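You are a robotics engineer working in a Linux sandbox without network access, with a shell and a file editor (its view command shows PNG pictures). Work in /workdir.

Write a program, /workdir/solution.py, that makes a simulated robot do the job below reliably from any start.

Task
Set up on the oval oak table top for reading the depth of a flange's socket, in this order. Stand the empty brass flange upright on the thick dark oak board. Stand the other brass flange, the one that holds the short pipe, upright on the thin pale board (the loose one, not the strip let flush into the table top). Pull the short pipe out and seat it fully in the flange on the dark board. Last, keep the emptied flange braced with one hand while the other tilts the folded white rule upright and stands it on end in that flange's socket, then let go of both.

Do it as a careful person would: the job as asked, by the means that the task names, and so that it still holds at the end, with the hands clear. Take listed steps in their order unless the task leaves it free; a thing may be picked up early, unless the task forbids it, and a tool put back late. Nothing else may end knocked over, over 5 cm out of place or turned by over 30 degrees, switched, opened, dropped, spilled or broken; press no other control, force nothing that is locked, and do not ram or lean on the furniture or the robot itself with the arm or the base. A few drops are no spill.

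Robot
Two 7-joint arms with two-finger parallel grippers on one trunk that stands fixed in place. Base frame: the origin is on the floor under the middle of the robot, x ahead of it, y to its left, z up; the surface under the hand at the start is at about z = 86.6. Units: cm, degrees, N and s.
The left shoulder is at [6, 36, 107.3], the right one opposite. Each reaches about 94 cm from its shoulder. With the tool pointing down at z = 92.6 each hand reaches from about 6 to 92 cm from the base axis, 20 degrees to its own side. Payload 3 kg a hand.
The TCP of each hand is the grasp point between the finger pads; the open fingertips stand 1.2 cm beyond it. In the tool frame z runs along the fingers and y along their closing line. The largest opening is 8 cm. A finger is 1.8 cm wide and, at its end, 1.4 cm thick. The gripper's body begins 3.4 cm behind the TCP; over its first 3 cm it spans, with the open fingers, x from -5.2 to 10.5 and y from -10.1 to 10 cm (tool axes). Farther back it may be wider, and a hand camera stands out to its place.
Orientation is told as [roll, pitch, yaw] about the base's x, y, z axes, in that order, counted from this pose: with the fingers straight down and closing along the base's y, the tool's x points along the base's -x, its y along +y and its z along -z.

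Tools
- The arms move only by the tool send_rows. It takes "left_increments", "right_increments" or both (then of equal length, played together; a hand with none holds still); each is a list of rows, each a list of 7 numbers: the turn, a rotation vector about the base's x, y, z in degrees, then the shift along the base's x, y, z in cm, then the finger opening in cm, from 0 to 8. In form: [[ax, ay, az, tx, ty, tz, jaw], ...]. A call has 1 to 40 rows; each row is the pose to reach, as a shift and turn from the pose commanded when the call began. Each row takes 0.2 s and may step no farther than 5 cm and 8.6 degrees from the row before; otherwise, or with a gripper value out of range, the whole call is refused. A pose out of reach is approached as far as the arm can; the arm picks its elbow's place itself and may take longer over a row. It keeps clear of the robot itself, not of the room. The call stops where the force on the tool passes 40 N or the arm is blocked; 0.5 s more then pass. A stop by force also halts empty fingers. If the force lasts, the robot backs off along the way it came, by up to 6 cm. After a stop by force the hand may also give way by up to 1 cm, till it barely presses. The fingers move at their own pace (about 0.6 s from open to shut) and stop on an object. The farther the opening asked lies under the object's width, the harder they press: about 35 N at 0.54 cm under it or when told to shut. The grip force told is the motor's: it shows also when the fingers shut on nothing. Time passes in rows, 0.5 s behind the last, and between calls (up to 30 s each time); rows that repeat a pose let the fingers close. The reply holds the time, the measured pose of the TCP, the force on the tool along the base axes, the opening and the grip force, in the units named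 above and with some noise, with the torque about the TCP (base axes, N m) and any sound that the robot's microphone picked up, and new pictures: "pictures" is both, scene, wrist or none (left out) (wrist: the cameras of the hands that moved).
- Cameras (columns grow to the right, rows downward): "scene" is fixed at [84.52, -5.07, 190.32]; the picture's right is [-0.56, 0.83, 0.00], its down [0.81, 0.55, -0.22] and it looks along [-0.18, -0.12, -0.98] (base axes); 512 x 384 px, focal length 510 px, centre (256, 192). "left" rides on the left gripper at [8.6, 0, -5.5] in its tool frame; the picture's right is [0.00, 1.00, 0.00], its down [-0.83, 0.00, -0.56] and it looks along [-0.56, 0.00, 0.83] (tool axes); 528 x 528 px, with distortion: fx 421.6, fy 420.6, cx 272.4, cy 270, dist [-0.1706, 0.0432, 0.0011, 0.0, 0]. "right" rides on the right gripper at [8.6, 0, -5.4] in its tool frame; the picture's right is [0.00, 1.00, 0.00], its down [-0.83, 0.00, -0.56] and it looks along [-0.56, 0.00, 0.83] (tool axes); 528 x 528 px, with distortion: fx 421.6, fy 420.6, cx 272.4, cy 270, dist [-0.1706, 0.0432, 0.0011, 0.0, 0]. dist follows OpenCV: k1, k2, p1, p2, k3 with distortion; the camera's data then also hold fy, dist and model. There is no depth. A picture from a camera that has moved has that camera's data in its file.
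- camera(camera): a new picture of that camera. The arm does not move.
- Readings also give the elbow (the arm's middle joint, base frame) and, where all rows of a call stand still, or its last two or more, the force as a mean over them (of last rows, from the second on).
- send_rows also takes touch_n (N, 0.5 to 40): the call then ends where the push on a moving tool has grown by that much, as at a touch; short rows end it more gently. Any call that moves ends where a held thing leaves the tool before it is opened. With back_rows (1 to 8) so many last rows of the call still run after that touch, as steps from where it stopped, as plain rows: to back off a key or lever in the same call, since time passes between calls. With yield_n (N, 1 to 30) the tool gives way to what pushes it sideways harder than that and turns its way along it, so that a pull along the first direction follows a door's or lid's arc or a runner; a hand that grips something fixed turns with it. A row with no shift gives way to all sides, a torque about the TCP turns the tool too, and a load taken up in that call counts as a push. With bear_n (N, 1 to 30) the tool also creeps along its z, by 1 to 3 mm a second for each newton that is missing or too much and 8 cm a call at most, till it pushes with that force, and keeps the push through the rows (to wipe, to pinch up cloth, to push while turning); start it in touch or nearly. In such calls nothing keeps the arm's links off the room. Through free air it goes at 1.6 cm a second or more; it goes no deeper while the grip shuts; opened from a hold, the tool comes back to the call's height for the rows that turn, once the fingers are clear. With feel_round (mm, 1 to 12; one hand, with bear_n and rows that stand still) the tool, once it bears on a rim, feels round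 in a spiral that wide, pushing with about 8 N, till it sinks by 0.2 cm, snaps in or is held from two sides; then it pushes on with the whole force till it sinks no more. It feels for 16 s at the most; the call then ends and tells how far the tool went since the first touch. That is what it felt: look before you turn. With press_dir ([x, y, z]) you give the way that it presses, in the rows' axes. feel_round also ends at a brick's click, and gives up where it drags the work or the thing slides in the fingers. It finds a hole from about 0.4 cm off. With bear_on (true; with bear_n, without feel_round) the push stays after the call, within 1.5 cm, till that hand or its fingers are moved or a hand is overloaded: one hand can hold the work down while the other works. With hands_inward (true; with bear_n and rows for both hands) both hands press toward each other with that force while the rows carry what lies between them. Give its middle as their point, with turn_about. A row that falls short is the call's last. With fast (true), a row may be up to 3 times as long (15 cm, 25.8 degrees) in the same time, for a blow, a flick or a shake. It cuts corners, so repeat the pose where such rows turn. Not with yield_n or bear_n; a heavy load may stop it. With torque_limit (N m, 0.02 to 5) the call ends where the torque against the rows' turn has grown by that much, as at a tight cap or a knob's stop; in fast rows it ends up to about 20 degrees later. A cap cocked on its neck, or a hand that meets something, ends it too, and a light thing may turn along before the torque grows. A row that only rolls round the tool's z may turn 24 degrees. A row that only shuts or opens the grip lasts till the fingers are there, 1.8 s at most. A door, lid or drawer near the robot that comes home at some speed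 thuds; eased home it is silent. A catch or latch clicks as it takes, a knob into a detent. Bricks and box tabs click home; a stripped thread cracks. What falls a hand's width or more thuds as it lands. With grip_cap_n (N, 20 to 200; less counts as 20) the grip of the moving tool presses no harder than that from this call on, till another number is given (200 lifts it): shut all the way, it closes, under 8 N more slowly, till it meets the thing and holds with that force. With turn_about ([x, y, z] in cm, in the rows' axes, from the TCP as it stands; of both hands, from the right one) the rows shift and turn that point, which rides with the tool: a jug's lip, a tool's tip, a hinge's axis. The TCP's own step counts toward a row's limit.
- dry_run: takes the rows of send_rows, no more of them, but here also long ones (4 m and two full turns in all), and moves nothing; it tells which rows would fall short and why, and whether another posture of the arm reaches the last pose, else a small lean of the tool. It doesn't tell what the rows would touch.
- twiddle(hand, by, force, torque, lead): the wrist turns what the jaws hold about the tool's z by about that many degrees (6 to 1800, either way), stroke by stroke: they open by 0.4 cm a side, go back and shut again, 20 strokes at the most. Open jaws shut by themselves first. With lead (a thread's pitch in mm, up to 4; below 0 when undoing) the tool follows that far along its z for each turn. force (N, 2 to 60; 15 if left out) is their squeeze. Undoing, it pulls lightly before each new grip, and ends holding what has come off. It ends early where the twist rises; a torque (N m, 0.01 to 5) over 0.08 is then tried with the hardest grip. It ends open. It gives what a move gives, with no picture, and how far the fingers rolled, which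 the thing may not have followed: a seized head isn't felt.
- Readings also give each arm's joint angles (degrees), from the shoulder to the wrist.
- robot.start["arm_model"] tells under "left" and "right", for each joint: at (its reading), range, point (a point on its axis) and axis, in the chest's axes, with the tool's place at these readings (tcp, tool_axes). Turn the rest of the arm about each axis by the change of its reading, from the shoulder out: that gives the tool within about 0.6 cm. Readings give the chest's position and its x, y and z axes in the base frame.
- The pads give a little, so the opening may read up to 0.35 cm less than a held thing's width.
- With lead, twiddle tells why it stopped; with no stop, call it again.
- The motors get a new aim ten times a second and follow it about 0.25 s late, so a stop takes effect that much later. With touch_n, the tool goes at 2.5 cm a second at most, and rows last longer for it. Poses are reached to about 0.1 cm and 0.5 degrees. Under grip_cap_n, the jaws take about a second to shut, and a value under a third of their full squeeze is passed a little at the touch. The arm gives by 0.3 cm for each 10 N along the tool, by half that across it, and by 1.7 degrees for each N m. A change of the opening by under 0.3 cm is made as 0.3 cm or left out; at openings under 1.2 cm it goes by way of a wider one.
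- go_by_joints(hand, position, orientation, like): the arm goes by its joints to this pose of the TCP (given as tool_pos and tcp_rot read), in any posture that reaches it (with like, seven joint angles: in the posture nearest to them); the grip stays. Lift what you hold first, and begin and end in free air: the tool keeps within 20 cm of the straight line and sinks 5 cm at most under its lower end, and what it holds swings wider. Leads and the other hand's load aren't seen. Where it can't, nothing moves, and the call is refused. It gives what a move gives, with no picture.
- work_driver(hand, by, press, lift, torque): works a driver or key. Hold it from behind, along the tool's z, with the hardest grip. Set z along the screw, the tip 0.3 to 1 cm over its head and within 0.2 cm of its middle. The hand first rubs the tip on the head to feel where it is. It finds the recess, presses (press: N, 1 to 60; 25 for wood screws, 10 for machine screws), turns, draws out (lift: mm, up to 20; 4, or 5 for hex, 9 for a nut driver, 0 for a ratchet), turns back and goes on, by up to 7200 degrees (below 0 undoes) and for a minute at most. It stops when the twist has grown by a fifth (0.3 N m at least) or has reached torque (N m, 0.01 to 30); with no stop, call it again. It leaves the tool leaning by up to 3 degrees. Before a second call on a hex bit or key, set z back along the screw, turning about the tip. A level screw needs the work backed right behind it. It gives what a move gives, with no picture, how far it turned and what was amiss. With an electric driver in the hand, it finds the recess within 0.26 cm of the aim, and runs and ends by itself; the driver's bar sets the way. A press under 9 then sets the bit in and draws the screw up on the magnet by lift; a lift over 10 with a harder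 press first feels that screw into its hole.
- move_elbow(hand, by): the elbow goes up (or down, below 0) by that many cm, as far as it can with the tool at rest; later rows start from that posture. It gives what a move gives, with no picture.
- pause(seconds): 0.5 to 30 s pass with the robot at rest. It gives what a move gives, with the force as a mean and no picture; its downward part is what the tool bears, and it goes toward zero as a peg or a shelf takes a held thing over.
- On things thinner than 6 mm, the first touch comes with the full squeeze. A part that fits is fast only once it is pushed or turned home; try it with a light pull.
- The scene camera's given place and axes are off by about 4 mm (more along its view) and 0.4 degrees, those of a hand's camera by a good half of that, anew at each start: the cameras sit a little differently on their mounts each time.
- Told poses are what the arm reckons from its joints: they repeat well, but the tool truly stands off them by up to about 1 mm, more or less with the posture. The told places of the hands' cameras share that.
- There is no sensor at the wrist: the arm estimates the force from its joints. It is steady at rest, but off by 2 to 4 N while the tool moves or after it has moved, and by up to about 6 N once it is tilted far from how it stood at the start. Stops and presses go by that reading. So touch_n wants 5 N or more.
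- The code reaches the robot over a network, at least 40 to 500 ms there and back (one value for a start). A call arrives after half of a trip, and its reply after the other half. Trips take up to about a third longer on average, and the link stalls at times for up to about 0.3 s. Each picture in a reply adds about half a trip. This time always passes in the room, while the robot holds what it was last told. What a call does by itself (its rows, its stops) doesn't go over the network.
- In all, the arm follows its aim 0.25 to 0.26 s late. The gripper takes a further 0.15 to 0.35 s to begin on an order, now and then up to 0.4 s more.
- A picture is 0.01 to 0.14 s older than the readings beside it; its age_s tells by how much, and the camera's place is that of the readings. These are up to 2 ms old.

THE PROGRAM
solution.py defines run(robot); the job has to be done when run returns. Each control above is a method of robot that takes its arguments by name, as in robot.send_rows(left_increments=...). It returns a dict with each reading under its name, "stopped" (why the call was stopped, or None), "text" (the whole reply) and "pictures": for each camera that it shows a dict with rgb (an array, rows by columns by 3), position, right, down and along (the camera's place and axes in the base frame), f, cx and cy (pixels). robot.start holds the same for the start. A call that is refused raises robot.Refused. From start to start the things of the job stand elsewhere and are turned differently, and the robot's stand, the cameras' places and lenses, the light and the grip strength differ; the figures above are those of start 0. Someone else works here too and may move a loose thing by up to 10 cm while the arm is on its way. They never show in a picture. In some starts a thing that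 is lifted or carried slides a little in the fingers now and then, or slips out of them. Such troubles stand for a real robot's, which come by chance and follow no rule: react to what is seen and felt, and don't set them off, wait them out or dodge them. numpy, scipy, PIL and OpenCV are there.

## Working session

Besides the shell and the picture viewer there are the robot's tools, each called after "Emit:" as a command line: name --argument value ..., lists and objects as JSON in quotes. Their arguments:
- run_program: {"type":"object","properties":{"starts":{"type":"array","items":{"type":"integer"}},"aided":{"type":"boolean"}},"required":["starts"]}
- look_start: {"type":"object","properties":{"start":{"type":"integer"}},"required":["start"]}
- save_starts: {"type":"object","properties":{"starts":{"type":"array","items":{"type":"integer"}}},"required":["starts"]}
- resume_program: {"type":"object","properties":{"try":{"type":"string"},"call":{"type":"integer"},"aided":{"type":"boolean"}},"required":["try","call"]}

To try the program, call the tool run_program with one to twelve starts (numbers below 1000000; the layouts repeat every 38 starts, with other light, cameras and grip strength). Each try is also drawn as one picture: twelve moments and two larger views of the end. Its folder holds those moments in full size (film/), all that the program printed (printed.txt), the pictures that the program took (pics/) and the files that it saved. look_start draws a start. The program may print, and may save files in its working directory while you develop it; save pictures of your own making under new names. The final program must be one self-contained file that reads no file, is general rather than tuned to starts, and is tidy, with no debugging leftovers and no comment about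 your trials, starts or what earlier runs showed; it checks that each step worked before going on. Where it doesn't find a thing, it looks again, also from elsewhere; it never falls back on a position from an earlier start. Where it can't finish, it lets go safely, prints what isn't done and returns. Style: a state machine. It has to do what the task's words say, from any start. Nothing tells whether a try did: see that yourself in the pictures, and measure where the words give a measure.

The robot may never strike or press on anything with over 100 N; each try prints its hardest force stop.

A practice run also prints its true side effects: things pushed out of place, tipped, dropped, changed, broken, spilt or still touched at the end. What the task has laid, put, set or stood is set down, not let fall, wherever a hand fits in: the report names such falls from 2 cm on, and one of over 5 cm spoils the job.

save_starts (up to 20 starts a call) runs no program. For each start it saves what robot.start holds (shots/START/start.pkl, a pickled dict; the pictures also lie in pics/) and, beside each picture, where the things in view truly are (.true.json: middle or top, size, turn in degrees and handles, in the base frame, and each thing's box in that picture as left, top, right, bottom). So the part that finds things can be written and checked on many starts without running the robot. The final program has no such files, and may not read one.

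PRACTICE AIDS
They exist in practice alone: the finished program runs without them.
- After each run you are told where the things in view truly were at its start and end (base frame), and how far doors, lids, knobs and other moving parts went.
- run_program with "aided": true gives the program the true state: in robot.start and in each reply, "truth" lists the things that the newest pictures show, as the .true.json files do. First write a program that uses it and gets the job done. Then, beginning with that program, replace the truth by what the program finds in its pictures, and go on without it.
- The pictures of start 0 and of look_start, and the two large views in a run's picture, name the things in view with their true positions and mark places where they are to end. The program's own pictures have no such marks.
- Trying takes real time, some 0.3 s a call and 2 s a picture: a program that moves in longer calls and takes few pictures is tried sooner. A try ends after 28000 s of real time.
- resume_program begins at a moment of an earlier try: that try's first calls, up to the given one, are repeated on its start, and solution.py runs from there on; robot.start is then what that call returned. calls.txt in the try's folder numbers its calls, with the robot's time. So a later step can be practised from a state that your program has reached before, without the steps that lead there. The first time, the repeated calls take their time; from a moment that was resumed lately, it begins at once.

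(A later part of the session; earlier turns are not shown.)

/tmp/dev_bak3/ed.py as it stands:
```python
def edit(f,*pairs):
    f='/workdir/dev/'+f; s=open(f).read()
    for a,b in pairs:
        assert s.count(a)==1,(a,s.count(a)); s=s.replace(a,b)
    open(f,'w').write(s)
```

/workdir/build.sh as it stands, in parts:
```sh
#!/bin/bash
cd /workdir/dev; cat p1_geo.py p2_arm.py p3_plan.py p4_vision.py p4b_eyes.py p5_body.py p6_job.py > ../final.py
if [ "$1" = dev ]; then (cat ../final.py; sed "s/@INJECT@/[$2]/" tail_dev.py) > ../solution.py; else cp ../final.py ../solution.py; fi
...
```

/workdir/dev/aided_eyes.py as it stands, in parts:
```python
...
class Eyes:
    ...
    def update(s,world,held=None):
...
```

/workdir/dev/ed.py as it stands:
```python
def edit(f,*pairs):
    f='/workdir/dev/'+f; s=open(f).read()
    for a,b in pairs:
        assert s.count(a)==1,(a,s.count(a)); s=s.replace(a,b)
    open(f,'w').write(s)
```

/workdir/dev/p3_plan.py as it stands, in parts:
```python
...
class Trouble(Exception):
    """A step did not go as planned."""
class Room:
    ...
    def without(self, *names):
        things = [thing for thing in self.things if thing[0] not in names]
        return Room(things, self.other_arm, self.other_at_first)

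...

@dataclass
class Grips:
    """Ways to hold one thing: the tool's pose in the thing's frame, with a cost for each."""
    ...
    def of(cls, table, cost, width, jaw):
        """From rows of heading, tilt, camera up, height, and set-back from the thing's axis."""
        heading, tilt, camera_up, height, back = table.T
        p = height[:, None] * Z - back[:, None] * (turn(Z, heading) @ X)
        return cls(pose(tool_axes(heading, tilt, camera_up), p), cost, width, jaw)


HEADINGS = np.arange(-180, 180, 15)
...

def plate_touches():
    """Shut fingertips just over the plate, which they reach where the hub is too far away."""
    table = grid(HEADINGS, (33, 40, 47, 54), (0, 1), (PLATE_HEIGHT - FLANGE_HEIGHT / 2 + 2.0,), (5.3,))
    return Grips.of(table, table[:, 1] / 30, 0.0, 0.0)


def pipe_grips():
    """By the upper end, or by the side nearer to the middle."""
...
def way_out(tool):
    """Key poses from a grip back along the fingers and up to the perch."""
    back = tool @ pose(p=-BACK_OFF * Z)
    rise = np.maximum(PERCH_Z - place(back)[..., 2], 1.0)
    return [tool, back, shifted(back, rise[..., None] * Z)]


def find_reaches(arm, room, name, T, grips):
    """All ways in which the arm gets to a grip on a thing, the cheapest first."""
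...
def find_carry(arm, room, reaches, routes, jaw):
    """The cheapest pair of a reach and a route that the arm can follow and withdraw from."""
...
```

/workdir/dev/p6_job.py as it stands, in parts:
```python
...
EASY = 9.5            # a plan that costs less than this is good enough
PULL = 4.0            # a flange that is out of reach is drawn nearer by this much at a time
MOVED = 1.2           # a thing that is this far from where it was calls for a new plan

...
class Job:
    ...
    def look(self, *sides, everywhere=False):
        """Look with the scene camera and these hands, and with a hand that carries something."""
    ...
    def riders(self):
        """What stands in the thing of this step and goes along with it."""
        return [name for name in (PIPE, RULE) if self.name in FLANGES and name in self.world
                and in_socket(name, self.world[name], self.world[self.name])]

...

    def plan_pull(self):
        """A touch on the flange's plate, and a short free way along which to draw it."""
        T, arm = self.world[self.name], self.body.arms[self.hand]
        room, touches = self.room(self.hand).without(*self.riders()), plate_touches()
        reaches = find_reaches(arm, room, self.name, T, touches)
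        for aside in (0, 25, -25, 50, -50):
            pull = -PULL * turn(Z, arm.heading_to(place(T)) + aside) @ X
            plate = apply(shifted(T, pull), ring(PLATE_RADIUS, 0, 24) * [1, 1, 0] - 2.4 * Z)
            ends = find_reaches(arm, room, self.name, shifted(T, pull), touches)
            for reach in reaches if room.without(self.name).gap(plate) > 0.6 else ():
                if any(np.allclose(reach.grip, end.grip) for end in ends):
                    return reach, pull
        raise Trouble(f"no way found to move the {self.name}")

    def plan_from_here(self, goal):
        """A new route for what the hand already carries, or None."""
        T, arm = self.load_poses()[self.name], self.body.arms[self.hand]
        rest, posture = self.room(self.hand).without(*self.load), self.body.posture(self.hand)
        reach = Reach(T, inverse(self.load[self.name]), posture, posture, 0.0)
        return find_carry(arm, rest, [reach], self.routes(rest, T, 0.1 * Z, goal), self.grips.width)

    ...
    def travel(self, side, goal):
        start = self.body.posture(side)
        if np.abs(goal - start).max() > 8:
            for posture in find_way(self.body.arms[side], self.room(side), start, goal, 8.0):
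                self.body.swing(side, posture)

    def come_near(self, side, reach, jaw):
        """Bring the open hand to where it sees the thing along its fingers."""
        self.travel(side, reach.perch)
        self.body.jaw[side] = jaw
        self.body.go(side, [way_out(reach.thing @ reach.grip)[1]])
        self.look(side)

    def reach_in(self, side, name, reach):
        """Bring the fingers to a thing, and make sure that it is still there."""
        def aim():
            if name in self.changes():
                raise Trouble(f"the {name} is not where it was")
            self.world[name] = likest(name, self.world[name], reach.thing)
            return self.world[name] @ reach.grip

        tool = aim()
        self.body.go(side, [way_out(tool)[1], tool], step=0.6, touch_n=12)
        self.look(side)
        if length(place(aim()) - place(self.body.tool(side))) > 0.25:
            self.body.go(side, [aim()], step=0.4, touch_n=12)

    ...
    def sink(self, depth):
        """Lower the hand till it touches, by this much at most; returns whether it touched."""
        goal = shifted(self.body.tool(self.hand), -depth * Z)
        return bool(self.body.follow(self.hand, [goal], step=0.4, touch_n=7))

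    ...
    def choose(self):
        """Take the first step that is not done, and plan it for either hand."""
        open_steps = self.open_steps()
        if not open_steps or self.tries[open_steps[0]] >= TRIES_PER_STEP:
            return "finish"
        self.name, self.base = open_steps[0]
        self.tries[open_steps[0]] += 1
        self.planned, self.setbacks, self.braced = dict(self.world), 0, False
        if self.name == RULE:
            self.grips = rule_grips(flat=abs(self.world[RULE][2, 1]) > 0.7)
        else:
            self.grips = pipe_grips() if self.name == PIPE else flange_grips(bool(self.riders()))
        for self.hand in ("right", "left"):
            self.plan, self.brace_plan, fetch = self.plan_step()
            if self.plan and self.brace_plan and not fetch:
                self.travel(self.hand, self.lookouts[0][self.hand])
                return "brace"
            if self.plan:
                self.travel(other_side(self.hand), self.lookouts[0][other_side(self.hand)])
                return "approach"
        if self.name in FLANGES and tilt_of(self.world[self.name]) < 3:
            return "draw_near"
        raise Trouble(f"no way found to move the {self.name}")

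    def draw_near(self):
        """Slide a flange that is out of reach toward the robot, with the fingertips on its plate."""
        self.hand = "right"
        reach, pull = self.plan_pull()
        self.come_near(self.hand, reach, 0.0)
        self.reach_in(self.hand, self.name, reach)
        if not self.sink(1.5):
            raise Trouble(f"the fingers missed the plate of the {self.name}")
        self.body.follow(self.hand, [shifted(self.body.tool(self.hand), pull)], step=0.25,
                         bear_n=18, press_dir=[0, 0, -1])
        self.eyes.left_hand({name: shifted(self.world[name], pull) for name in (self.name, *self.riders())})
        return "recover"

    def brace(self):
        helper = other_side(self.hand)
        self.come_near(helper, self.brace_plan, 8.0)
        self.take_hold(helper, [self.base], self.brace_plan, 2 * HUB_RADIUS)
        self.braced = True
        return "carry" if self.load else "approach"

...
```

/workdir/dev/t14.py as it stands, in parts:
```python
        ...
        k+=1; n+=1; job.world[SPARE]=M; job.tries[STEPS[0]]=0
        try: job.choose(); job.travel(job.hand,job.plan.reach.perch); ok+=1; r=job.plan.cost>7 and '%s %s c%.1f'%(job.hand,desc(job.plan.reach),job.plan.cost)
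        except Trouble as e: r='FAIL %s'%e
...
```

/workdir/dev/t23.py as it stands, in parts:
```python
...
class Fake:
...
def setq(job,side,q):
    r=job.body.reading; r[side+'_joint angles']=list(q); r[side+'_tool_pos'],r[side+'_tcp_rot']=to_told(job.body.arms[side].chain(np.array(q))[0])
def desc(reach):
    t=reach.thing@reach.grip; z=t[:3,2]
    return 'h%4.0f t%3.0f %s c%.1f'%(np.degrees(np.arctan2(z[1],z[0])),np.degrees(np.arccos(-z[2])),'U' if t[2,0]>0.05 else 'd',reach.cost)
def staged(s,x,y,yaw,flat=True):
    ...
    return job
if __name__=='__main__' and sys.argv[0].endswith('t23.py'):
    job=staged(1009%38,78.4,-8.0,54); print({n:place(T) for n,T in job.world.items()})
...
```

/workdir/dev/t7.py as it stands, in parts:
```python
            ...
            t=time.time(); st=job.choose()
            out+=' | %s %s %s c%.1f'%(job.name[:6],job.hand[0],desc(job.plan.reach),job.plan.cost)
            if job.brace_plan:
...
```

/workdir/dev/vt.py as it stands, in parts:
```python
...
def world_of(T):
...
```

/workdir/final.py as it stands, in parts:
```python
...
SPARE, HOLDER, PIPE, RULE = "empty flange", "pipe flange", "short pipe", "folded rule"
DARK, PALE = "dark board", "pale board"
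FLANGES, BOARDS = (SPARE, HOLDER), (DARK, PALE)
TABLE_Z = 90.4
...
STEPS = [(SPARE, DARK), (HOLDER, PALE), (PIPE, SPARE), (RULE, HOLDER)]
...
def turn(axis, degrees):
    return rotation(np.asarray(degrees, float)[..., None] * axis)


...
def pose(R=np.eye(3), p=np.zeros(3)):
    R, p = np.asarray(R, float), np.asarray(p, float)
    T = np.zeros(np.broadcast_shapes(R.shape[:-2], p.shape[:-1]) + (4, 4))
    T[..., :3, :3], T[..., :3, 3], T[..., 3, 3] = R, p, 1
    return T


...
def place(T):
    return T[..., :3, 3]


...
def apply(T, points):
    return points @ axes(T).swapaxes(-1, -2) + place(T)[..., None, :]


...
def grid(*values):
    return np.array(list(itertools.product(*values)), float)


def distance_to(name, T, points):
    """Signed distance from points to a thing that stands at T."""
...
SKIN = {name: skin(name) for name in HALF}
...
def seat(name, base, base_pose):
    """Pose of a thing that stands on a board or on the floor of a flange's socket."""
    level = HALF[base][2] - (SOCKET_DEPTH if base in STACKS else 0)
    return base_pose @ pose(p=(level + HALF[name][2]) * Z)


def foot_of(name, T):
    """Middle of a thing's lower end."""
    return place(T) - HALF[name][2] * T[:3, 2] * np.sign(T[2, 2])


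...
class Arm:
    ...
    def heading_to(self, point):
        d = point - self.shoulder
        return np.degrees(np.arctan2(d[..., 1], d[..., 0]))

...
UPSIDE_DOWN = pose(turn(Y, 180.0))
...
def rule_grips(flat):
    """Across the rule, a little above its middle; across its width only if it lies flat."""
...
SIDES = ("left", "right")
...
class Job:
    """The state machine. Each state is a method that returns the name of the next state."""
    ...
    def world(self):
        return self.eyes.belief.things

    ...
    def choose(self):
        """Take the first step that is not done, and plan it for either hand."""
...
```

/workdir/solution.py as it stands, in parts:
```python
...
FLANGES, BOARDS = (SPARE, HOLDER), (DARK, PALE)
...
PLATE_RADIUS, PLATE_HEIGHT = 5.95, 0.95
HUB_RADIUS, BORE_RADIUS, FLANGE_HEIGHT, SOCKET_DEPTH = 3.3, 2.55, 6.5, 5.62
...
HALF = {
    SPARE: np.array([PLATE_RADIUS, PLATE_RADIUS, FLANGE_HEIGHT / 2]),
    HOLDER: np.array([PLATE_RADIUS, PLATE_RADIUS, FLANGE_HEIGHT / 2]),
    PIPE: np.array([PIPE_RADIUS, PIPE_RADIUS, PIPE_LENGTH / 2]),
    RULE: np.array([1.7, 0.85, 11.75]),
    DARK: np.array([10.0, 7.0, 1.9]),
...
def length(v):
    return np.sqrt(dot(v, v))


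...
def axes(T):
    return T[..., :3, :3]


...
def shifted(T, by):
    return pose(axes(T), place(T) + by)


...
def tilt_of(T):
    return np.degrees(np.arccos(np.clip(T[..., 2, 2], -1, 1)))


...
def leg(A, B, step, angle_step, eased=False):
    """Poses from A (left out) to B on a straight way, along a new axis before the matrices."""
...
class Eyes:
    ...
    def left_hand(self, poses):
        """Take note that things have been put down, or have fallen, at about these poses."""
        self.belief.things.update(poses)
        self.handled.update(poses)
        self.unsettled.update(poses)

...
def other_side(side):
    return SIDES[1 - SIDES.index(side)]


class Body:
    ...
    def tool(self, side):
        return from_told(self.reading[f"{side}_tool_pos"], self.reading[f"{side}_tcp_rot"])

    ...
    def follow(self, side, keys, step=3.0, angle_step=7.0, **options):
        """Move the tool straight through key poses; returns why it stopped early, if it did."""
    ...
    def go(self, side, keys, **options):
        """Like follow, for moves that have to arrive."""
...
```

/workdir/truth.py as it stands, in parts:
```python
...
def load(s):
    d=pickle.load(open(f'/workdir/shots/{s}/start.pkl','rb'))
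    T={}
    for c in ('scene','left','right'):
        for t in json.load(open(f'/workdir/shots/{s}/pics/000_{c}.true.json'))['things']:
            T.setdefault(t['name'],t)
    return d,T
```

```bash
cd /workdir; cat > dev/t24.py <<'E'
"""offline: coverage of fallen rule poses"""
src=open('/workdir/dev/t23.py').read(); exec(src[:src.index("if __name__")])
def sample(seed):
    rng=np.random.default_rng(seed); s=int(rng.integers(38))
    while True:
        job=staged(s,0,0,0); P=place(job.world[PALE]); 
        x,y,yaw=P[0]+rng.uniform(-6,26),P[1]+rng.uniform(-32,8),rng.uniform(0,180)
        job=staged(s,x,y,yaw); W=job.world
        pts=apply(W[RULE],grid((0,),(0,),np.linspace(-11.75,11.75,25)))
        if min(distance_to(n,W[n],pts).min() for n in W if n!=RULE)>1.8: return s,x,y,yaw,job
if sys.argv[0].endswith('t24.py'):
  for seed in range(int(sys.argv[1]),int(sys.argv[2])):
    s,x,y,yaw,job=sample(seed); t=time.time(); arm=job.body.arms['right']; P=place(job.world[PALE])
    rel=(yaw-arm.heading_to(np.array([x,y,0]))+90)%180-90; dist=math.hypot(x-6,y+36)
    gap=min(distance_to(n,job.world[n],apply(job.world[RULE],SKIN[RULE])).min() for n in job.world if n!=RULE)
    try: st=job.choose(); r='%s %s %s c%.1f'%(st,job.hand,desc(job.plan.reach),job.plan.cost) if job.plan else st
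    except Trouble as e: r='FAIL'
    print(seed,'s%d %.0f %.0f yaw %.0f | d %.0f rel %.0f gap %.1f |'%(s,x,y,yaw,dist,rel,gap),r,'%.0fs'%(time.time()-t),flush=True)
E
export OMP_NUM_THREADS=1 OPENBLAS_NUM_THREADS=1; (timeout 570 python3 dev/t24.py 0 60 > /tmp/cov_a.txt 2>&1 &); timeout 570 python3 dev/t24.py 60 120 > /tmp/cov_b.txt 2>&1; cat /tmp/cov_a.txt /tmp/cov_b.txt | sort -k9 -n
```

```text
25 s19 55 -32 yaw 66 | d 49 rel 61 gap 4.5 | brace right h-114 t 24 U c0.8 c4.7 4s
80 s34 55 -39 yaw 107 | d 49 rel -69 gap 5.6 | brace right h -73 t 24 U c0.8 c5.1 4s
98 s12 56 -29 yaw 71 | d 51 rel 63 gap 1.3 | brace right h-109 t 24 U c0.8 c5.0 5s
64 s19 56 -21 yaw 10 | d 52 rel -7 gap 1.1 | brace right h-170 t  2 d c2.8 c7.9 5s
81 s2 58 -29 yaw 8 | d 52 rel 1 gap 8.0 | brace right h-172 t 24 U c0.8 c4.9 4s
92 s17 60 -32 yaw 89 | d 54 rel 86 gap 3.4 | brace right h -91 t 24 U c0.8 c4.7 4s
2 s31 60 -26 yaw 118 | d 55 rel -72 gap 4.9 | brace right h -62 t 24 U c0.8 c5.0 4s
28 s25 60 -24 yaw 158 | d 55 rel -35 gap 9.7 | brace right h -22 t 24 U c0.8 c5.1 4s
63 s17 61 -34 yaw 66 | d 55 rel 64 gap 4.7 | brace right h-114 t 24 U c0.8 c4.6 4s
73 s31 61 -33 yaw 82 | d 55 rel 78 gap 7.6 | brace right h -98 t 24 U c1.3 c5.6 5s
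79 s4 61 -32 yaw 86 | d 55 rel 82 gap 0.2 | brace right h -94 t 24 U c1.3 c6.8 4s
82 s27 61 -40 yaw 89 | d 55 rel -87 gap 7.9 | brace right h -91 t 24 U c0.8 c5.1 5s
97 s5 60 -23 yaw 124 | d 55 rel -70 gap 5.7 | brace right h -56 t 24 U c0.8 c4.9 4s
24 s14 62 -35 yaw 148 | d 56 rel -34 gap 4.7 | brace right h -32 t 24 U c0.8 c5.2 5s
35 s3 61 -44 yaw 82 | d 56 rel 90 gap 10.4 | brace right h -98 t 24 U c0.8 c5.1 4s
72 s36 62 -31 yaw 21 | d 56 rel 16 gap 6.2 | brace right h-159 t 24 U c0.9 c5.3 4s
38 s9 63 -34 yaw 132 | d 57 rel -50 gap 6.9 | brace right h -48 t 24 U c0.8 c5.1 5s
27 s0 65 -36 yaw 58 | d 59 rel 58 gap 3.2 | brace right h  58 t 24 d c2.0 c13.0 15s
1 s17 65 -24 yaw 149 | d 60 rel -43 gap 2.6 | brace right h -31 t  2 d c2.2 c6.9 4s
12 s23 66 -31 yaw 121 | d 60 rel -64 gap 3.0 | brace right h -59 t 24 U c0.8 c5.0 4s
26 s32 66 -34 yaw 128 | d 60 rel -53 gap 11.8 | brace right h -52 t 24 U c0.8 c5.4 5s
0 s32 67 -35 yaw 3 | d 61 rel 2 gap 6.9 | brace right h-177 t 14 U c1.2 c5.8 3s
11 s5 67 -31 yaw 142 | d 61 rel -42 gap 1.3 | brace right h -38 t 24 U c0.8 c5.8 4s
15 s35 66 -22 yaw 176 | d 61 rel -17 gap 2.6 | approach right h  -4 t  2 d c2.3 c6.9 9s
37 s6 65 -22 yaw 177 | d 61 rel -16 gap 1.2 | approach right h  -3 t  2 d c3.1 c8.9 10s
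6 s16 66 -26 yaw 67 | d 61 rel 58 gap 1.7 | brace right h-113 t 24 U c0.8 c4.5 4s
86 s36 67 -30 yaw 62 | d 61 rel 56 gap 1.0 | brace right h-118 t 24 U c0.9 c5.0 5s
3 s30 68 -37 yaw 175 | d 62 rel -4 gap 7.2 | brace right h  -5 t 24 U c1.0 c5.8 4s
71 s36 68 -39 yaw 94 | d 62 rel -83 gap 4.5 | brace right h -86 t 24 U c2.0 c6.4 4s
16 s20 69 -37 yaw 63 | d 63 rel 63 gap 4.0 | brace right h-117 t 24 U c0.8 c4.4 4s
23 s1 68 -27 yaw 11 | d 63 rel 3 gap 1.6 | brace right h-169 t 14 U c2.8 c7.7 4s
14 s5 68 -18 yaw 160 | d 64 rel -35 gap 1.6 | approach right h -20 t  2 d c2.2 c7.2 8s
33 s33 69 -24 yaw 13 | d 64 rel 2 gap 6.3 | brace right h-167 t 14 U c2.2 c6.2 5s
66 s35 69 -22 yaw 164 | d 64 rel -29 gap 1.3 | approach right h -16 t 24 U c0.8 c5.6 10s
8 s27 70 -40 yaw 86 | d 64 rel 90 gap 2.6 | brace right h -94 t  2 d c3.8 c8.4 4s
83 s28 69 -27 yaw 160 | d 64 rel -28 gap 1.5 | brace right h -20 t 24 U c0.8 c5.3 4s
95 s17 68 -21 yaw 29 | d 64 rel 16 gap 4.0 | approach right h-151 t  2 d c2.6 c6.3 7s
65 s6 71 -26 yaw 41 | d 66 rel 32 gap 2.5 | brace right h-139 t  2 d c6.6 c10.8 7s
29 s35 71 -20 yaw 48 | d 67 rel 34 gap 5.2 | approach right h-132 t  2 d c2.8 c6.1 7s
77 s2 72 -31 yaw 60 | d 67 rel 56 gap 1.2 | brace right h  60 t 14 d c4.9 c16.7 20s
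32 s33 73 -25 yaw 58 | d 68 rel 49 gap 1.3 | brace right h-122 t  2 d c2.2 c6.7 3s
67 s29 74 -23 yaw 55 | d 69 rel 45 gap 0.7 | brace right h-125 t  2 d c1.7 c6.7 4s
18 s33 78 -29 yaw 15 | d 72 rel 10 gap 0.7 | FAIL 46s
69 s2 72 -6 yaw 132 | d 72 rel -72 gap 2.1 | FAIL 54s
70 s24 78 -28 yaw 174 | d 72 rel -13 gap 1.8 | brace right h  -6 t 24 d c6.0 c13.5 16s
19 s22 74 -12 yaw 112 | d 73 rel -88 gap 1.9 | approach right h -68 t  2 d c2.2 c7.0 10s
22 s29 69 -1 yaw 153 | d 73 rel -56 gap 2.1 | approach right h 153 t  2 d c6.4 c21.1 32s
61 s16 76 -16 yaw 103 | d 73 rel 87 gap 2.0 | approach right h -77 t 14 U c2.1 c7.6 10s
74 s7 76 -16 yaw 1 | d 73 rel -15 gap 1.0 | approach right h-179 t  2 d c5.3 c9.8 9s
87 s23 80 -34 yaw 87 | d 74 rel 85 gap 0.8 | brace right h  87 t 14 d c6.0 c18.2 20s
93 s36 79 -22 yaw 78 | d 75 rel 68 gap 0.3 | brace right h-102 t  2 d c5.3 c10.8 9s
31 s20 74 -1 yaw 127 | d 76 rel -80 gap 7.0 | approach right h -53 t  2 d c8.0 c14.4 23s
10 s29 82 -23 yaw 172 | d 77 rel -17 gap 7.0 | brace right h  -8 t 14 d c2.0 c6.2 3s
62 s17 79 -9 yaw 52 | d 77 rel 32 gap 4.4 | approach right h  52 t 14 d c1.7 c13.0 16s
90 s24 82 -24 yaw 0 | d 77 rel -9 gap 4.9 | brace right h   0 t 14 d c3.9 c14.2 14s
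60 s6 82 -18 yaw 174 | d 78 rel -19 gap 4.2 | brace right h  -6 t 14 U c3.9 c9.8 8s
89 s32 76 -1 yaw 140 | d 78 rel -67 gap 2.7 | FAIL 55s
21 s11 78 -5 yaw 76 | d 79 rel 53 gap 1.5 | approach right h  76 t 14 d c2.3 c16.6 34s
34 s2 84 -20 yaw 174 | d 79 rel -18 gap 0.8 | brace right h  -6 t 14 U c3.6 c9.9 8s
9 s16 78 -4 yaw 155 | d 79 rel -49 gap 3.8 | approach right h -25 t 24 U c0.8 c7.4 6s
36 s14 79 -4 yaw 114 | d 80 rel -90 gap 8.4 | brace left h -66 t 24 d c2.0 c8.5 36s
88 s19 84 -18 yaw 174 | d 80 rel -19 gap 2.4 | brace right h  -6 t 14 U c5.0 c11.2 12s
94 s1 81 -8 yaw 152 | d 80 rel -48 gap 3.9 | approach right h -28 t 14 U c2.9 c9.1 17s
13 s34 82 -8 yaw 47 | d 81 rel 27 gap 5.5 | brace right h  47 t 24 d c5.2 c18.7 35s
5 s25 84 -16 yaw 51 | d 81 rel 37 gap 3.9 | brace right h  51 t 14 d c5.6 c16.8 21s
7 s35 84 -9 yaw 41 | d 82 rel 22 gap 6.1 | approach right h  41 t 14 d c2.0 c13.1 16s
84 s24 84 -11 yaw 159 | d 82 rel -39 gap 3.3 | approach right h -21 t 14 U c2.4 c9.0 9s
68 s18 86 -13 yaw 23 | d 83 rel 7 gap 6.0 | brace right h  23 t 14 d c6.0 c18.5 29s
78 s27 88 -23 yaw 151 | d 83 rel -38 gap 3.0 | approach right h -29 t 24 d c3.4 c11.8 16s
20 s33 86 -13 yaw 81 | d 84 rel 65 gap 7.2 | FAIL 49s
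4 s27 84 -5 yaw 67 | d 84 rel 45 gap 3.9 | FAIL 60s
85 s27 86 -12 yaw 42 | d 84 rel 25 gap 5.5 | approach right h  42 t 24 d c2.0 c15.9 25s
30 s4 83 -2 yaw 59 | d 85 rel 35 gap 4.2 | approach right h  59 t 14 d c4.9 c22.3 32s
91 s27 87 -11 yaw 53 | d 85 rel 36 gap 5.8 | brace right h  53 t 24 d c4.2 c23.1 35s
75 s25 88 -7 yaw 167 | d 87 rel -33 gap 3.1 | approach right h -13 t 24 U c1.3 c7.6 8s
76 s21 90 -10 yaw 130 | d 88 rel -68 gap 9.2 | FAIL 49s
17 s28 90 -4 yaw 7 | d 90 rel -14 gap 5.3 | approach right h   7 t 24 U c2.3 c14.8 20s
96 s31 89 -1 yaw 42 | d 90 rel 19 gap 5.7 | approach right h  42 t 24 d c3.4 c18.7 25s
```

```bash
cd /workdir; cat > dev/t25.py <<'E'
"""offline: coverage of fallen pipe poses"""
src=open('/workdir/dev/t23.py').read(); exec(src[:src.index("if __name__")])
def sample(seed):
    rng=np.random.default_rng(seed); s=int(rng.integers(38))
    d,T=TR.load(s); W=world_of(T); rb=Fake(); rb.start=d
    job=Job(rb); job.body.swing=lambda side,q:setq(job,side,q)
    job.inland=np.linspace(*[foot_of(n,W[n]) for n in FLANGES],7)
    for n,b in STEPS[:2]: W[n]=seat(n,b,W[b])
    for side in SIDES: setq(job,side,job.lookouts[0][side])
    P=place(W[PALE])
    while True:
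        x,y,yaw=P[0]+rng.uniform(-2,30),P[1]+rng.uniform(-32,8),rng.uniform(0,180)
        W[PIPE]=pose(turn(Z,float(yaw))@turn(Y,90.),[x,y,TABLE_Z+2.4])
        if min(distance_to(n,W[n],apply(W[PIPE],SKIN[PIPE])).min() for n in W if n!=PIPE)>0.05:
            job.eyes.belief.things.update(W); return s,x,y,yaw,job
if sys.argv[0].endswith('t25.py'):
  for seed in range(int(sys.argv[1]),int(sys.argv[2])):
    s,x,y,yaw,job=sample(seed); t=time.time(); arm=job.body.arms['right']; P=place(job.world[PALE])
    rel=(yaw-arm.heading_to(np.array([x,y,0]))+90)%180-90; dist=math.hypot(x-6,y+36)
    gap,nb=min((distance_to(n,job.world[n],apply(job.world[PIPE],SKIN[PIPE])).min(),n) for n in job.world if n!=PIPE)
    try: st=job.choose(); r='%s %s %s c%.1f'%(st,job.hand,desc(job.plan.reach),job.plan.cost) if job.plan else st
    except Trouble as e: r='FAIL'
    print(seed,'s%d %.0f %.0f yaw %.0f | d %.0f rel %.0f gap %.1f %s |'%(s,x,y,yaw,dist,rel,gap,nb[:4]),r,'%.0fs'%(time.time()-t),flush=True)
E
export OMP_NUM_THREADS=1 OPENBLAS_NUM_THREADS=1; (timeout 400 python3 dev/t25.py 0 40 > /tmp/covp_a.txt 2>&1 &); timeout 400 python3 dev/t25.py 60 100 > /tmp/covp_b.txt 2>&1; sleep 20; cat /tmp/covp_a.txt /tmp/covp_b.txt | wc -l;  cat /tmp/covp_a.txt /tmp/covp_b.txt | sort -k9 -n | grep -E "FAIL|c[12][0-9]\.[0-9] [0-9]+s"
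```

```text
80
92 s17 64 -32 yaw 89 | d 58 rel 86 gap 0.5 fold | FAIL 2s
72 s36 66 -31 yaw 21 | d 60 rel 16 gap 0.4 fold | approach right h-159 t 14 d c4.8 c10.0 1s
15 s35 70 -22 yaw 176 | d 65 rel -17 gap 0.2 fold | approach right h 130 t 20 d c5.7 c10.3 1s
95 s17 72 -21 yaw 29 | d 68 rel 17 gap 5.6 pale | approach right h  29 t 14 d c5.6 c10.0 1s
67 s29 78 -23 yaw 55 | d 73 rel 45 gap 2.8 dark | approach right h  28 t 30 U c4.4 c10.6 1s
82 s27 75 -6 yaw 40 | d 75 rel 17 gap 0.3 pipe | FAIL 2s
22 s29 73 -1 yaw 153 | d 76 rel -54 gap 4.6 pipe | approach right h -55 t 30 U c5.3 c10.7 1s
93 s36 83 -22 yaw 78 | d 79 rel 68 gap 2.2 dark | approach right h  78 t 26 U c6.5 c11.3 1s
39 s37 81 -5 yaw 27 | d 81 rel 5 gap 1.5 pale | approach right h  27 t 26 U c4.4 c10.4 1s
71 s36 83 -10 yaw 114 | d 81 rel -84 gap 3.3 pale | approach right h  24 t 15 d c8.2 c14.6 1s
34 s2 88 -20 yaw 174 | d 83 rel -18 gap 0.8 dark | FAIL 1s
36 s14 83 -4 yaw 114 | d 84 rel -89 gap 12.8 pale | approach right h  68 t 20 d c8.5 c12.2 1s
5 s25 88 -16 yaw 51 | d 84 rel 38 gap 0.9 dark | FAIL 1s
65 s6 89 -17 yaw 50 | d 85 rel 37 gap 7.0 dark | approach right h  32 t 40 U c6.1 c10.9 1s
18 s33 90 -18 yaw 116 | d 86 rel -76 gap 3.9 fold | FAIL 2s
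20 s33 90 -13 yaw 81 | d 88 rel 65 gap 4.9 fold | FAIL 2s
8 s27 94 -31 yaw 142 | d 88 rel -41 gap 0.6 dark | FAIL 1s
76 s21 94 -10 yaw 130 | d 92 rel -67 gap 15.0 pale | FAIL 2s
```

```bash
cd /workdir; for s in 1004 1010 1011; do head -22 runs/026_start$s/calls.txt | tr '\n' ';'; echo; ls runs/026_start$s/pics | grep png | head -12 | tr '\n' ' '; echo; done
python3 - <<'E'
import cv2,glob,numpy as np
rows=[]
for s in (1004,1010,1011):
    f=sorted(glob.glob(f'/workdir/runs/026_start{s}/pics/*_scene.png')); r=sorted(glob.glob(f'/workdir/runs/026_start{s}/pics/*_right.png'))
    k=1 if f[0].endswith('000_scene.png') else 0
    ims=[cv2.imread(f[k]),cv2.resize(cv2.imread(r[k+1]),(384,384)),cv2.imread(f[k+2])]
    rows.append(np.concatenate(ims,1))
cv2.imwrite('/workdir/view/touch.png',np.concatenate(rows,0))
E
```

```text
1 2.8 s go_by_joints;2 3.5 s go_by_joints;3 5.3 s go_by_joints;4 6.1 s go_by_joints;5 6.9 s send_rows;6 28.4 s go_by_joints;7 29.1 s go_by_joints;8 30.7 s send_rows;9 31.5 s send_rows;10 36.7 s send_rows;11 38.8 s pause;12 42.8 s send_rows;13 43.9 s send_rows;14 44.9 s send_rows;15 46.0 s send_rows;16 48.0 s go_by_joints;17 49.0 s go_by_joints;18 49.8 s send_rows;19 54.2 s go_by_joints;20 55.0 s go_by_joints;21 56.6 s send_rows;22 57.4 s send_rows;
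000_left.png 000_right.png 000_scene.png 006_left.png 006_right.png 006_scene.png 011_right.png 011_scene.png 023_left.png 023_right.png 023_scene.png 028_right.png 
1 2.9 s go_by_joints;2 4.4 s go_by_joints;3 5.3 s go_by_joints;4 6.2 s send_rows;5 28.1 s go_by_joints;6 29.0 s go_by_joints;7 30.7 s send_rows;8 31.6 s send_rows;9 37.1 s send_rows;10 39.3 s pause;11 43.4 s send_rows;12 44.7 s send_rows;13 45.8 s send_rows;14 46.9 s send_rows;15 48.8 s go_by_joints;16 50.0 s go_by_joints;17 51.0 s send_rows;18 56.0 s go_by_joints;19 56.9 s go_by_joints;20 58.6 s send_rows;21 59.5 s send_rows;22 66.1 s send_rows;
000_left.png 000_right.png 000_scene.png 005_left.png 005_right.png 005_scene.png 010_right.png 010_scene.png 022_left.png 022_right.png 022_scene.png 027_right.png 
1 2.7 s go_by_joints;2 3.5 s go_by_joints;3 5.5 s go_by_joints;4 6.3 s go_by_joints;5 7.1 s send_rows;6 29.6 s go_by_joints;7 31.1 s go_by_joints;8 31.9 s go_by_joints;9 33.8 s send_rows;10 34.6 s send_rows;11 40.0 s send_rows;12 42.1 s pause;13 46.1 s send_rows;14 47.5 s send_rows;15 48.5 s send_rows;16 49.5 s send_rows;17 51.2 s go_by_joints;18 52.7 s go_by_joints;19 53.5 s go_by_joints;20 54.4 s send_rows;21 59.0 s go_by_joints;22 60.5 s go_by_joints;
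000_left.png 000_right.png 000_scene.png 006_left.png 006_right.png 006_scene.png 012_right.png 012_scene.png 025_left.png 025_right.png 025_scene.png 031_right.png 
```

View /workdir/view/touch.png

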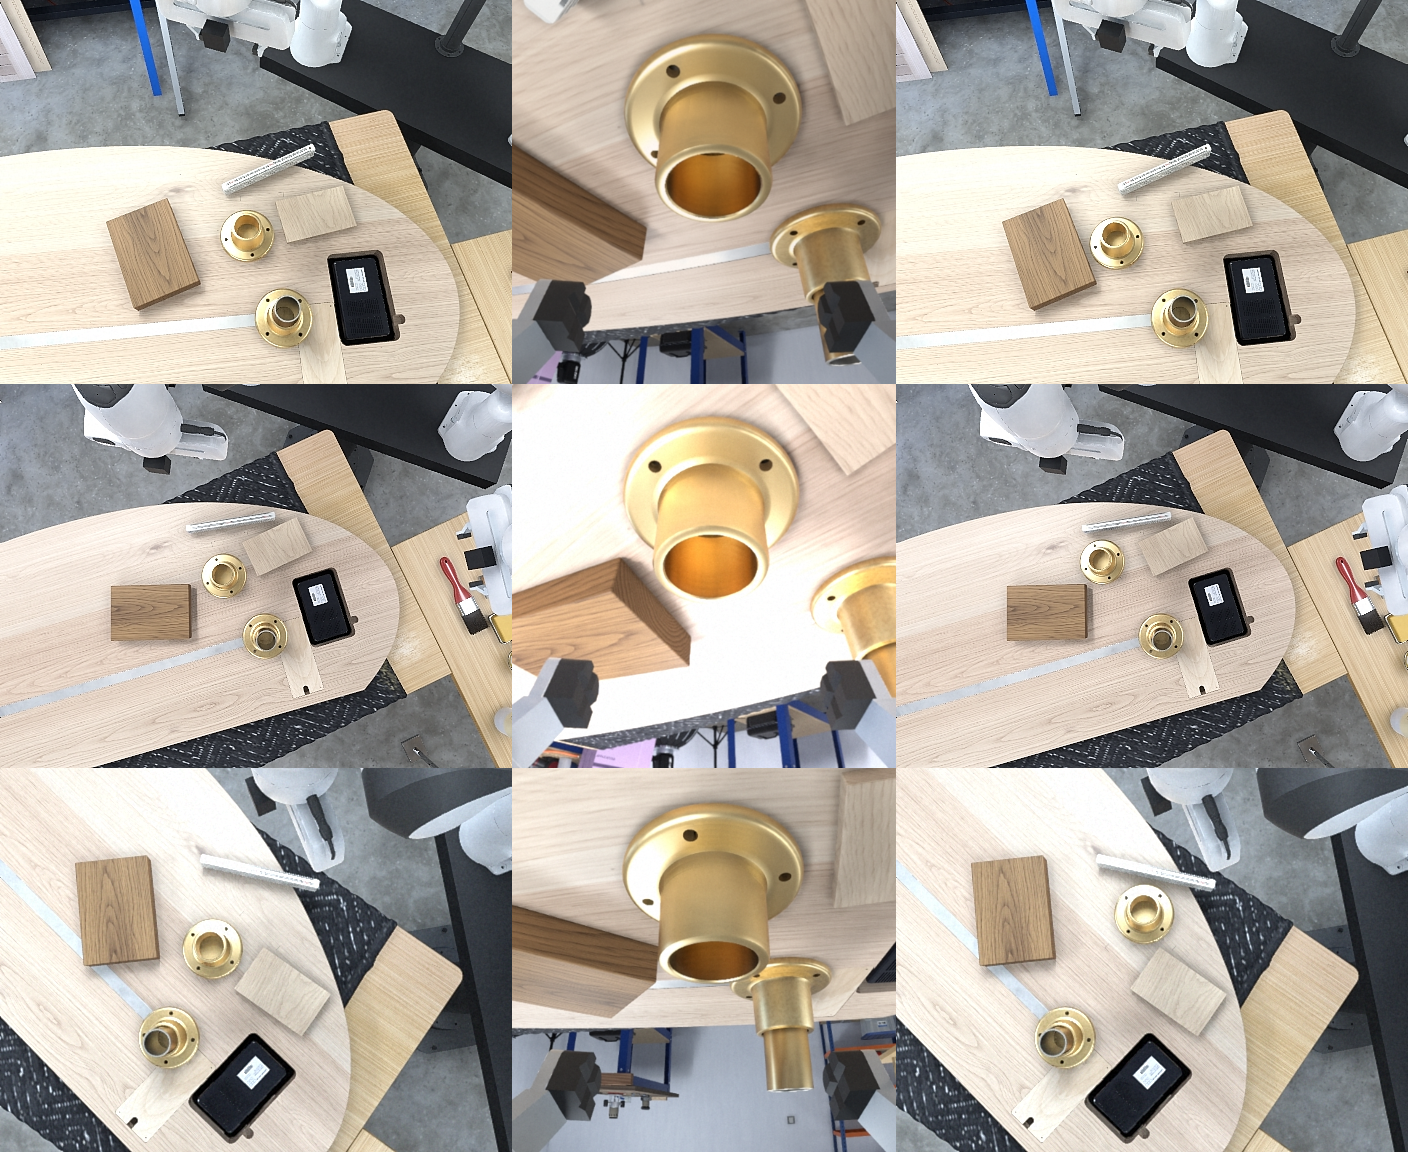

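```bash
cd /workdir; cp -r dev /tmp/dev_v1; cp solution.py /tmp/solution_v1.py; python3 - <<'E'
exec(open('/workdir/dev/ed.py').read())
edit('p3_plan.py',
('''def plate_touches():
    """Shut fingertips just over the plate, which they reach where the hub is too far away."""
    table = grid(HEADINGS, (33, 40, 47, 54), (0, 1), (PLATE_HEIGHT - FLANGE_HEIGHT / 2 + 2.0,), (5.3,))
    return Grips.of(table, table[:, 1] / 30, 0.0, 0.0)


''',''),
('''@dataclass
class Reach:''','''def touches(name, T):
    """Fingertips just over a flange's plate, over the lying rule, or astride the lying pipe."""
    if name in FLANGES:
        headings, tilts, top, back, jaw = HEADINGS, (33, 40, 47, 54), PLATE_HEIGHT - FLANGE_HEIGHT / 2, 5.3, 0.0
    elif name == RULE:
        headings, tilts, top, back, jaw = HEADINGS, (0, 18, 33, 47), HALF[RULE][:2] @ np.abs(T[2, :2]), 0.0, 0.0
    else:
        along = math.degrees(math.atan2(T[1, 2], T[0, 2]))
        headings, tilts, top, back, jaw = (along, along + 180), (0, 12, 24, 36, 48), 2.0, 0.0, 2.6
    table = grid(headings, tilts, (0, 1), (top + 2.0,), (back,))
    grips = Grips.of(table, table[:, 1] / 30, 0.0, jaw)
    grips.tool = pose(axes(T).T) @ grips.tool
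    return grips


@dataclass
class Reach:'''),
('''@dataclass
class Carry:''','''def find_pulls(room, name, T, shoulder, ground):
    """Short free ways over the table that bring a thing nearer and clear of its neighbours.

    `ground` are places known to lie well on the table. Returns key poses and a cost for each way.
    """
    heading, distance = grid(HEADINGS, (4,) if name in FLANGES else (4, 8, 12)).T
    ends = shifted(T, distance[:, None] * (turn(Z, heading) @ X))
    path = np.concatenate([T + 0 * ends[:, None], leg(T, ends, 1.0, 1.0)], 1)
    gap = np.min([distance_to(*thing, apply(path, SKIN[name])) for thing in room.things], axis=(0, -1))
    far = length((place(path) - shoulder)[..., :2])
    astray = length((place(path)[..., None, :] - ground)[..., :2]).min(-1)
    awkward = 0.5 * np.maximum(far - 66, 0) + np.maximum(5 - gap, 0) + 1.5 * np.maximum(astray - 3.5, 0)
    gain = awkward[:, 0] - awkward[:, -1] - 0.1 * distance
    good = (gain > 0.3) & (gap.min(1) > np.minimum(gap[:, 0] - 0.15, 1.2))
    return path[good][:, [0, -1]], -2 * gain[good]


@dataclass
class Carry:'''))
src=open('/workdir/dev/p6_job.py').read()
a=src.index('    def plan_pull(self):'); b=src.index('    def plan_from_here')
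c=src.index('    def draw_near(self):'); d=src.index('    def brace(self):')
edit('p6_job.py',
(src[a:b],'''    def plan_pull(self):
        """A touch on the step's thing, and a way along which to draw it to a handier place, or None."""
        T, arm = self.world[self.name], self.body.arms[self.hand]
        room = self.room(self.hand, self.lookouts[0][other_side(self.hand)]).without(*self.riders())
        between_boards = np.linspace(*[place(self.world[name]) for name in BOARDS], len(self.inland))
        ground = np.concatenate(np.linspace(between_boards, self.inland, 6))
        pulls = find_pulls(room.without(self.name), self.name, T, self.body.arms["right"].shoulder, ground)
        reaches = find_reaches(arm, room, self.name, T, self.grips)
        return find_carry(arm, room.without(self.name), reaches, pulls, self.grips.jaw)

'''),
(src[c:d],'''    def draw_near(self):
        """Press the fingertips on a thing that cannot be taken where it is, and slide it along."""
        pull = place(self.plan.keys[-1]) - place(self.plan.keys[0])
        self.travel(other_side(self.hand), self.lookouts[0][other_side(self.hand)])
        self.come_near(self.hand, self.plan.reach, self.grips.jaw)
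        self.reach_in(self.hand, self.name, self.plan.reach)
        if not self.sink(1.5):
            raise Trouble(f"the fingertips missed the {self.name}")
        self.body.follow(self.hand, [shifted(self.body.tool(self.hand), pull)], step=0.25,
                         bear_n=18 if self.name in FLANGES else 10, press_dir=[0, 0, -1])
        self.eyes.left_hand({name: shifted(self.world[name], pull) for name in (self.name, *self.riders())})
        return "recover"

'''),
('''        if self.name in FLANGES and tilt_of(self.world[self.name]) < 3:
            return "draw_near"
        raise Trouble''','''        tilt = tilt_of(self.world[self.name])
        if tilt < 3 if self.name in FLANGES else abs(tilt - 90) < 25:
            self.grips = touches(self.name, self.world[self.name])
            for self.hand in ("right", "left"):
                self.plan = self.plan_pull()
                if self.plan:
                    return "draw_near"
        raise Trouble'''),
('''PULL = 4.0            # a flange that is out of reach is drawn nearer by this much at a time
''',''),
('''        tool = aim()
        self.body.go(side, [way_out(tool)[1], tool], step=0.6, touch_n=12)
        self.look(side)
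''','''        self.body.go(side, [way_out(aim())[1], aim() @ pose(p=-LAST_LOOK * Z)], step=0.6, touch_n=12)
        self.look(side)
        self.body.go(side, [aim()], step=0.6, touch_n=12)
        self.look(side)
'''),
('''MOVED = 1.2 ''','''LAST_LOOK = 4.5       # this far before a grip the hand checks once more that the way in is free
MOVED = 1.2 '''))
E
cat > dev/t26.py <<'E'
"""offline: draw near until a plan exists"""
kind=sys_kind=__import__('sys').argv[1]
src=open('/workdir/dev/t24.py' if kind=='rule' else '/workdir/dev/t25.py').read(); exec(src[:src.index("if sys.argv[0]")])
for seed in map(int,sys.argv[2:]):
    s,x,y,yaw,job=sample(seed); t=time.time(); out='%d s%d %.0f %.0f yaw %.0f'%(seed,s,x,y,yaw)
    try:
        for k in range(5):
            st=job.choose(); out+=' | %s %s %s c%.1f'%(st,job.hand[0],desc(job.plan.reach),job.plan.cost)
            if st!='draw_near': break
            job.travel(job.hand,job.plan.reach.perch); job.travel(job.hand,job.lookouts[0][job.hand])
            job.world[job.name]=job.plan.keys[-1]; out+=' -> %s'%place(job.plan.keys[-1])[:2].round(0)
    except Trouble as e: out+=' FAIL %s'%e
    print(out,'%.0fs'%(time.time()-t),flush=True)
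E
export OMP_NUM_THREADS=1 OPENBLAS_NUM_THREADS=1; (timeout 500 python3 dev/t26.py rule 18 69 89 > /tmp/a.txt 2>&1; python3 dev/t26.py pipe 92 82 34 5 18 20 8 76 > /tmp/c.txt 2>&1 &) & timeout 500 python3 dev/t26.py rule 20 4 76 > /tmp/b.txt 2>&1; wait; sleep 45; cat /tmp/a.txt /tmp/b.txt /tmp/c.txt
```

```text
18 s33 78 -29 yaw 15 | draw_near r h  90 t  0 d c0.0 c-15.1 -> [ 71. -25.] | brace r h-165 t  2 d c3.5 c8.0 46s
69 s2 72 -6 yaw 132 | draw_near r h -90 t  0 d c0.0 c-1.6 -> [74. -2.] | approach r h -48 t 24 U c5.5 c14.7 67s
89 s32 76 -1 yaw 140 FAIL no way found to move the folded rule 42s
20 s33 86 -13 yaw 81 | draw_near r h  15 t 18 d c0.6 c-18.6 -> [ 75. -16.] | approach r h -99 t  2 d c1.7 c7.0 50s
4 s27 84 -5 yaw 67 | draw_near r h  30 t 18 d c0.6 c-4.8 -> [ 80. -16.] | approach r h  67 t 14 d c1.7 c15.2 76s
76 s21 90 -10 yaw 130 | draw_near r h  15 t 33 U c1.3 c-3.8 -> [ 84. -20.] | brace r h -50 t 24 U c1.0 c6.4 40s
92 s17 64 -32 yaw 89 | draw_near r h   0 t  0 d c0.0 c-39.4 -> [ 72. -24.] | approach r h  89 t 26 U c2.6 c6.4 2s
82 s27 75 -6 yaw 40 | draw_near r h  40 t 12 U c1.2 c-1.6 -> [79. -5.] | approach r h  68 t 30 U c3.6 c8.6 2s
34 s2 88 -20 yaw 174 | draw_near r h  -6 t 48 U c4.8 c-27.7 -> [ 76. -17.] | approach r h  12 t 40 U c2.6 c6.7 2s
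5 s25 88 -16 yaw 51 FAIL no way found to move the short pipe 1s
18 s33 90 -18 yaw 116 FAIL no way found to move the short pipe 1s
20 s33 90 -13 yaw 81 FAIL no way found to move the short pipe 2s
8 s27 94 -31 yaw 142 FAIL no way found to move the short pipe 1s
76 s21 94 -10 yaw 130 FAIL no way found to move the short pipe 2s
```

```bash
cd /workdir; python3 - <<'E'
exec(open('/workdir/dev/ed.py').read())
edit('p3_plan.py',("(4,) if name in FLANGES else (4, 8, 12)","(4,) if name in FLANGES else (4, 8, 13, 20)"),
("    Short free ways","    Short free ways") if False else ('"""Short free ways over','"""Free ways over'))
edit('t14.py',("""try: job.choose(); job.travel(job.hand,job.plan.reach.perch); ok+=1; r=job.plan.cost>7 and '%s %s c%.1f'%(job.hand,desc(job.plan.reach),job.plan.cost)""",
"""try: st=job.choose(); job.travel(job.hand,job.plan.reach.perch); ok+=1; r=(job.plan.cost>9 or st=='draw_near') and '%s %s %s c%.1f %s'%(st,job.hand,desc(job.plan.reach),job.plan.cost,place(job.plan.keys[-1])[:2])"""))
E
export OMP_NUM_THREADS=1 OPENBLAS_NUM_THREADS=1; (timeout 560 python3 dev/t26.py rule 69 89 4 76 > /tmp/a.txt 2>&1 ) & timeout 560 python3 dev/t14.py $(seq 0 37) > /tmp/b.txt 2>&1; wait; cat /tmp/a.txt /tmp/b.txt
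```

```text
69 s2 72 -6 yaw 132 | draw_near r h -90 t  0 d c0.0 c-1.6 -> [74. -2.] | approach r h -48 t 24 U c5.5 c14.7 62s
89 s32 76 -1 yaw 140 FAIL no way found to move the folded rule 37s
4 s27 84 -5 yaw 67 | draw_near r h   0 t 18 U c1.4 c-5.2 -> [ 74. -22.] | brace r h-113 t  2 d c5.7 c12.5 64s
76 s21 90 -10 yaw 130 | draw_near r h  15 t 33 U c1.3 c-4.8 -> [ 83. -21.] | brace r h -50 t 24 U c0.8 c6.3 55s
4 [102.81 -19.41] d98.2 {} FAIL no way found to move the empty flange
4 [ 98.22 -16.36] d94.3 {} draw_near right h   0 t 40 U c-10.0 [ 94.36 -17.4 ]
4 [ 95.79 -30.59] d90.0 {} approach right h -45 t 66 U c10.0 [ 74.5 -38.7]
13 [ 98.88 -28.67] d93.2 {} draw_near right h -30 t 47 U c-12.6 [ 94.88 -28.67]
13 [100.62 -29.7 ] d94.8 {} draw_near right h   0 t 40 U c-12.4 [ 96.76 -28.67]
21 [ 98.2  -22.21] d93.2 {} draw_near right h   0 t 33 U c-13.8 [ 94.2  -22.21]
21 [ 98.93 -27.54] d93.3 {} draw_near right h -15 t 40 U c-13.7 [ 94.93 -27.54]
21 [ 97.84 -26.59] d92.3 {} draw_near right h -15 t 33 U c-11.5 [ 93.84 -26.59]
24 [ 97.28 -24.23] d92.1 {} draw_near right h -15 t 33 U c-14.0 [ 93.41 -25.27]
303 304
```

```bash
cd /workdir; cat > /tmp/d.py <<'E'
src=open('/workdir/dev/t24.py').read(); exec(src[:src.index("if sys.argv[0]")])
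s,x,y,yaw,job=sample(89); print({n:place(T) for n,T in job.world.items()},x,y,yaw)
job.name,job.base=STEPS[3]; T=job.world[RULE]; job.grips=touches(RULE,T)
for job.hand in SIDES:
    arm=job.body.arms[job.hand]
    room = job.room(job.hand, job.lookouts[0][other_side(job.hand)])
    bb = np.linspace(*[place(job.world[name]) for name in BOARDS], 7)
    ground = np.concatenate(np.linspace(bb, job.inland, 6))
    p=find_pulls(room.without(RULE),RULE,T,job.body.arms['right'].shoulder,ground); print(place(p[0][:,1]),p[1])
    r=find_reaches(arm,room,RULE,T,job.grips); print(len(r),[desc(x) for x in r[:3]])
    g=rule_grips(True)
    for end in (T,T@UPSIDE_DOWN):
        r=find_reaches(arm,room,RULE,end,g); print(' pinch',len(r),[desc(x) for x in r[:3]])
E
export OMP_NUM_THREADS=1 OPENBLAS_NUM_THREADS=1; python3 /tmp/d.py
```

```text
{'empty flange': array([ 93.6 , -28.  ,  97.45]), 'pipe flange': array([64.3 , -4.9 , 94.85]), 'short pipe': array([ 93.6 , -28.  , 100.93]), 'dark board': array([ 93.6, -28. ,  92.3]), 'pale board': array([64.3, -4.9, 91. ]), 'folded rule': array([75.58, -0.85, 91.25])} 75.58226964723023 -0.8545999440147529 140.08225568356525
[] []
82 ['h -15 t 18 U c0.7', 'h -15 t 18 U c0.9', 'h -15 t 18 U c1.3']
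 pinch 0 []
 pinch 0 []
[] []
63 ['h -15 t 18 U c0.6', 'h  60 t 18 d c0.6', 'h -15 t 18 U c0.6']
 pinch 0 []
 pinch 0 []
```

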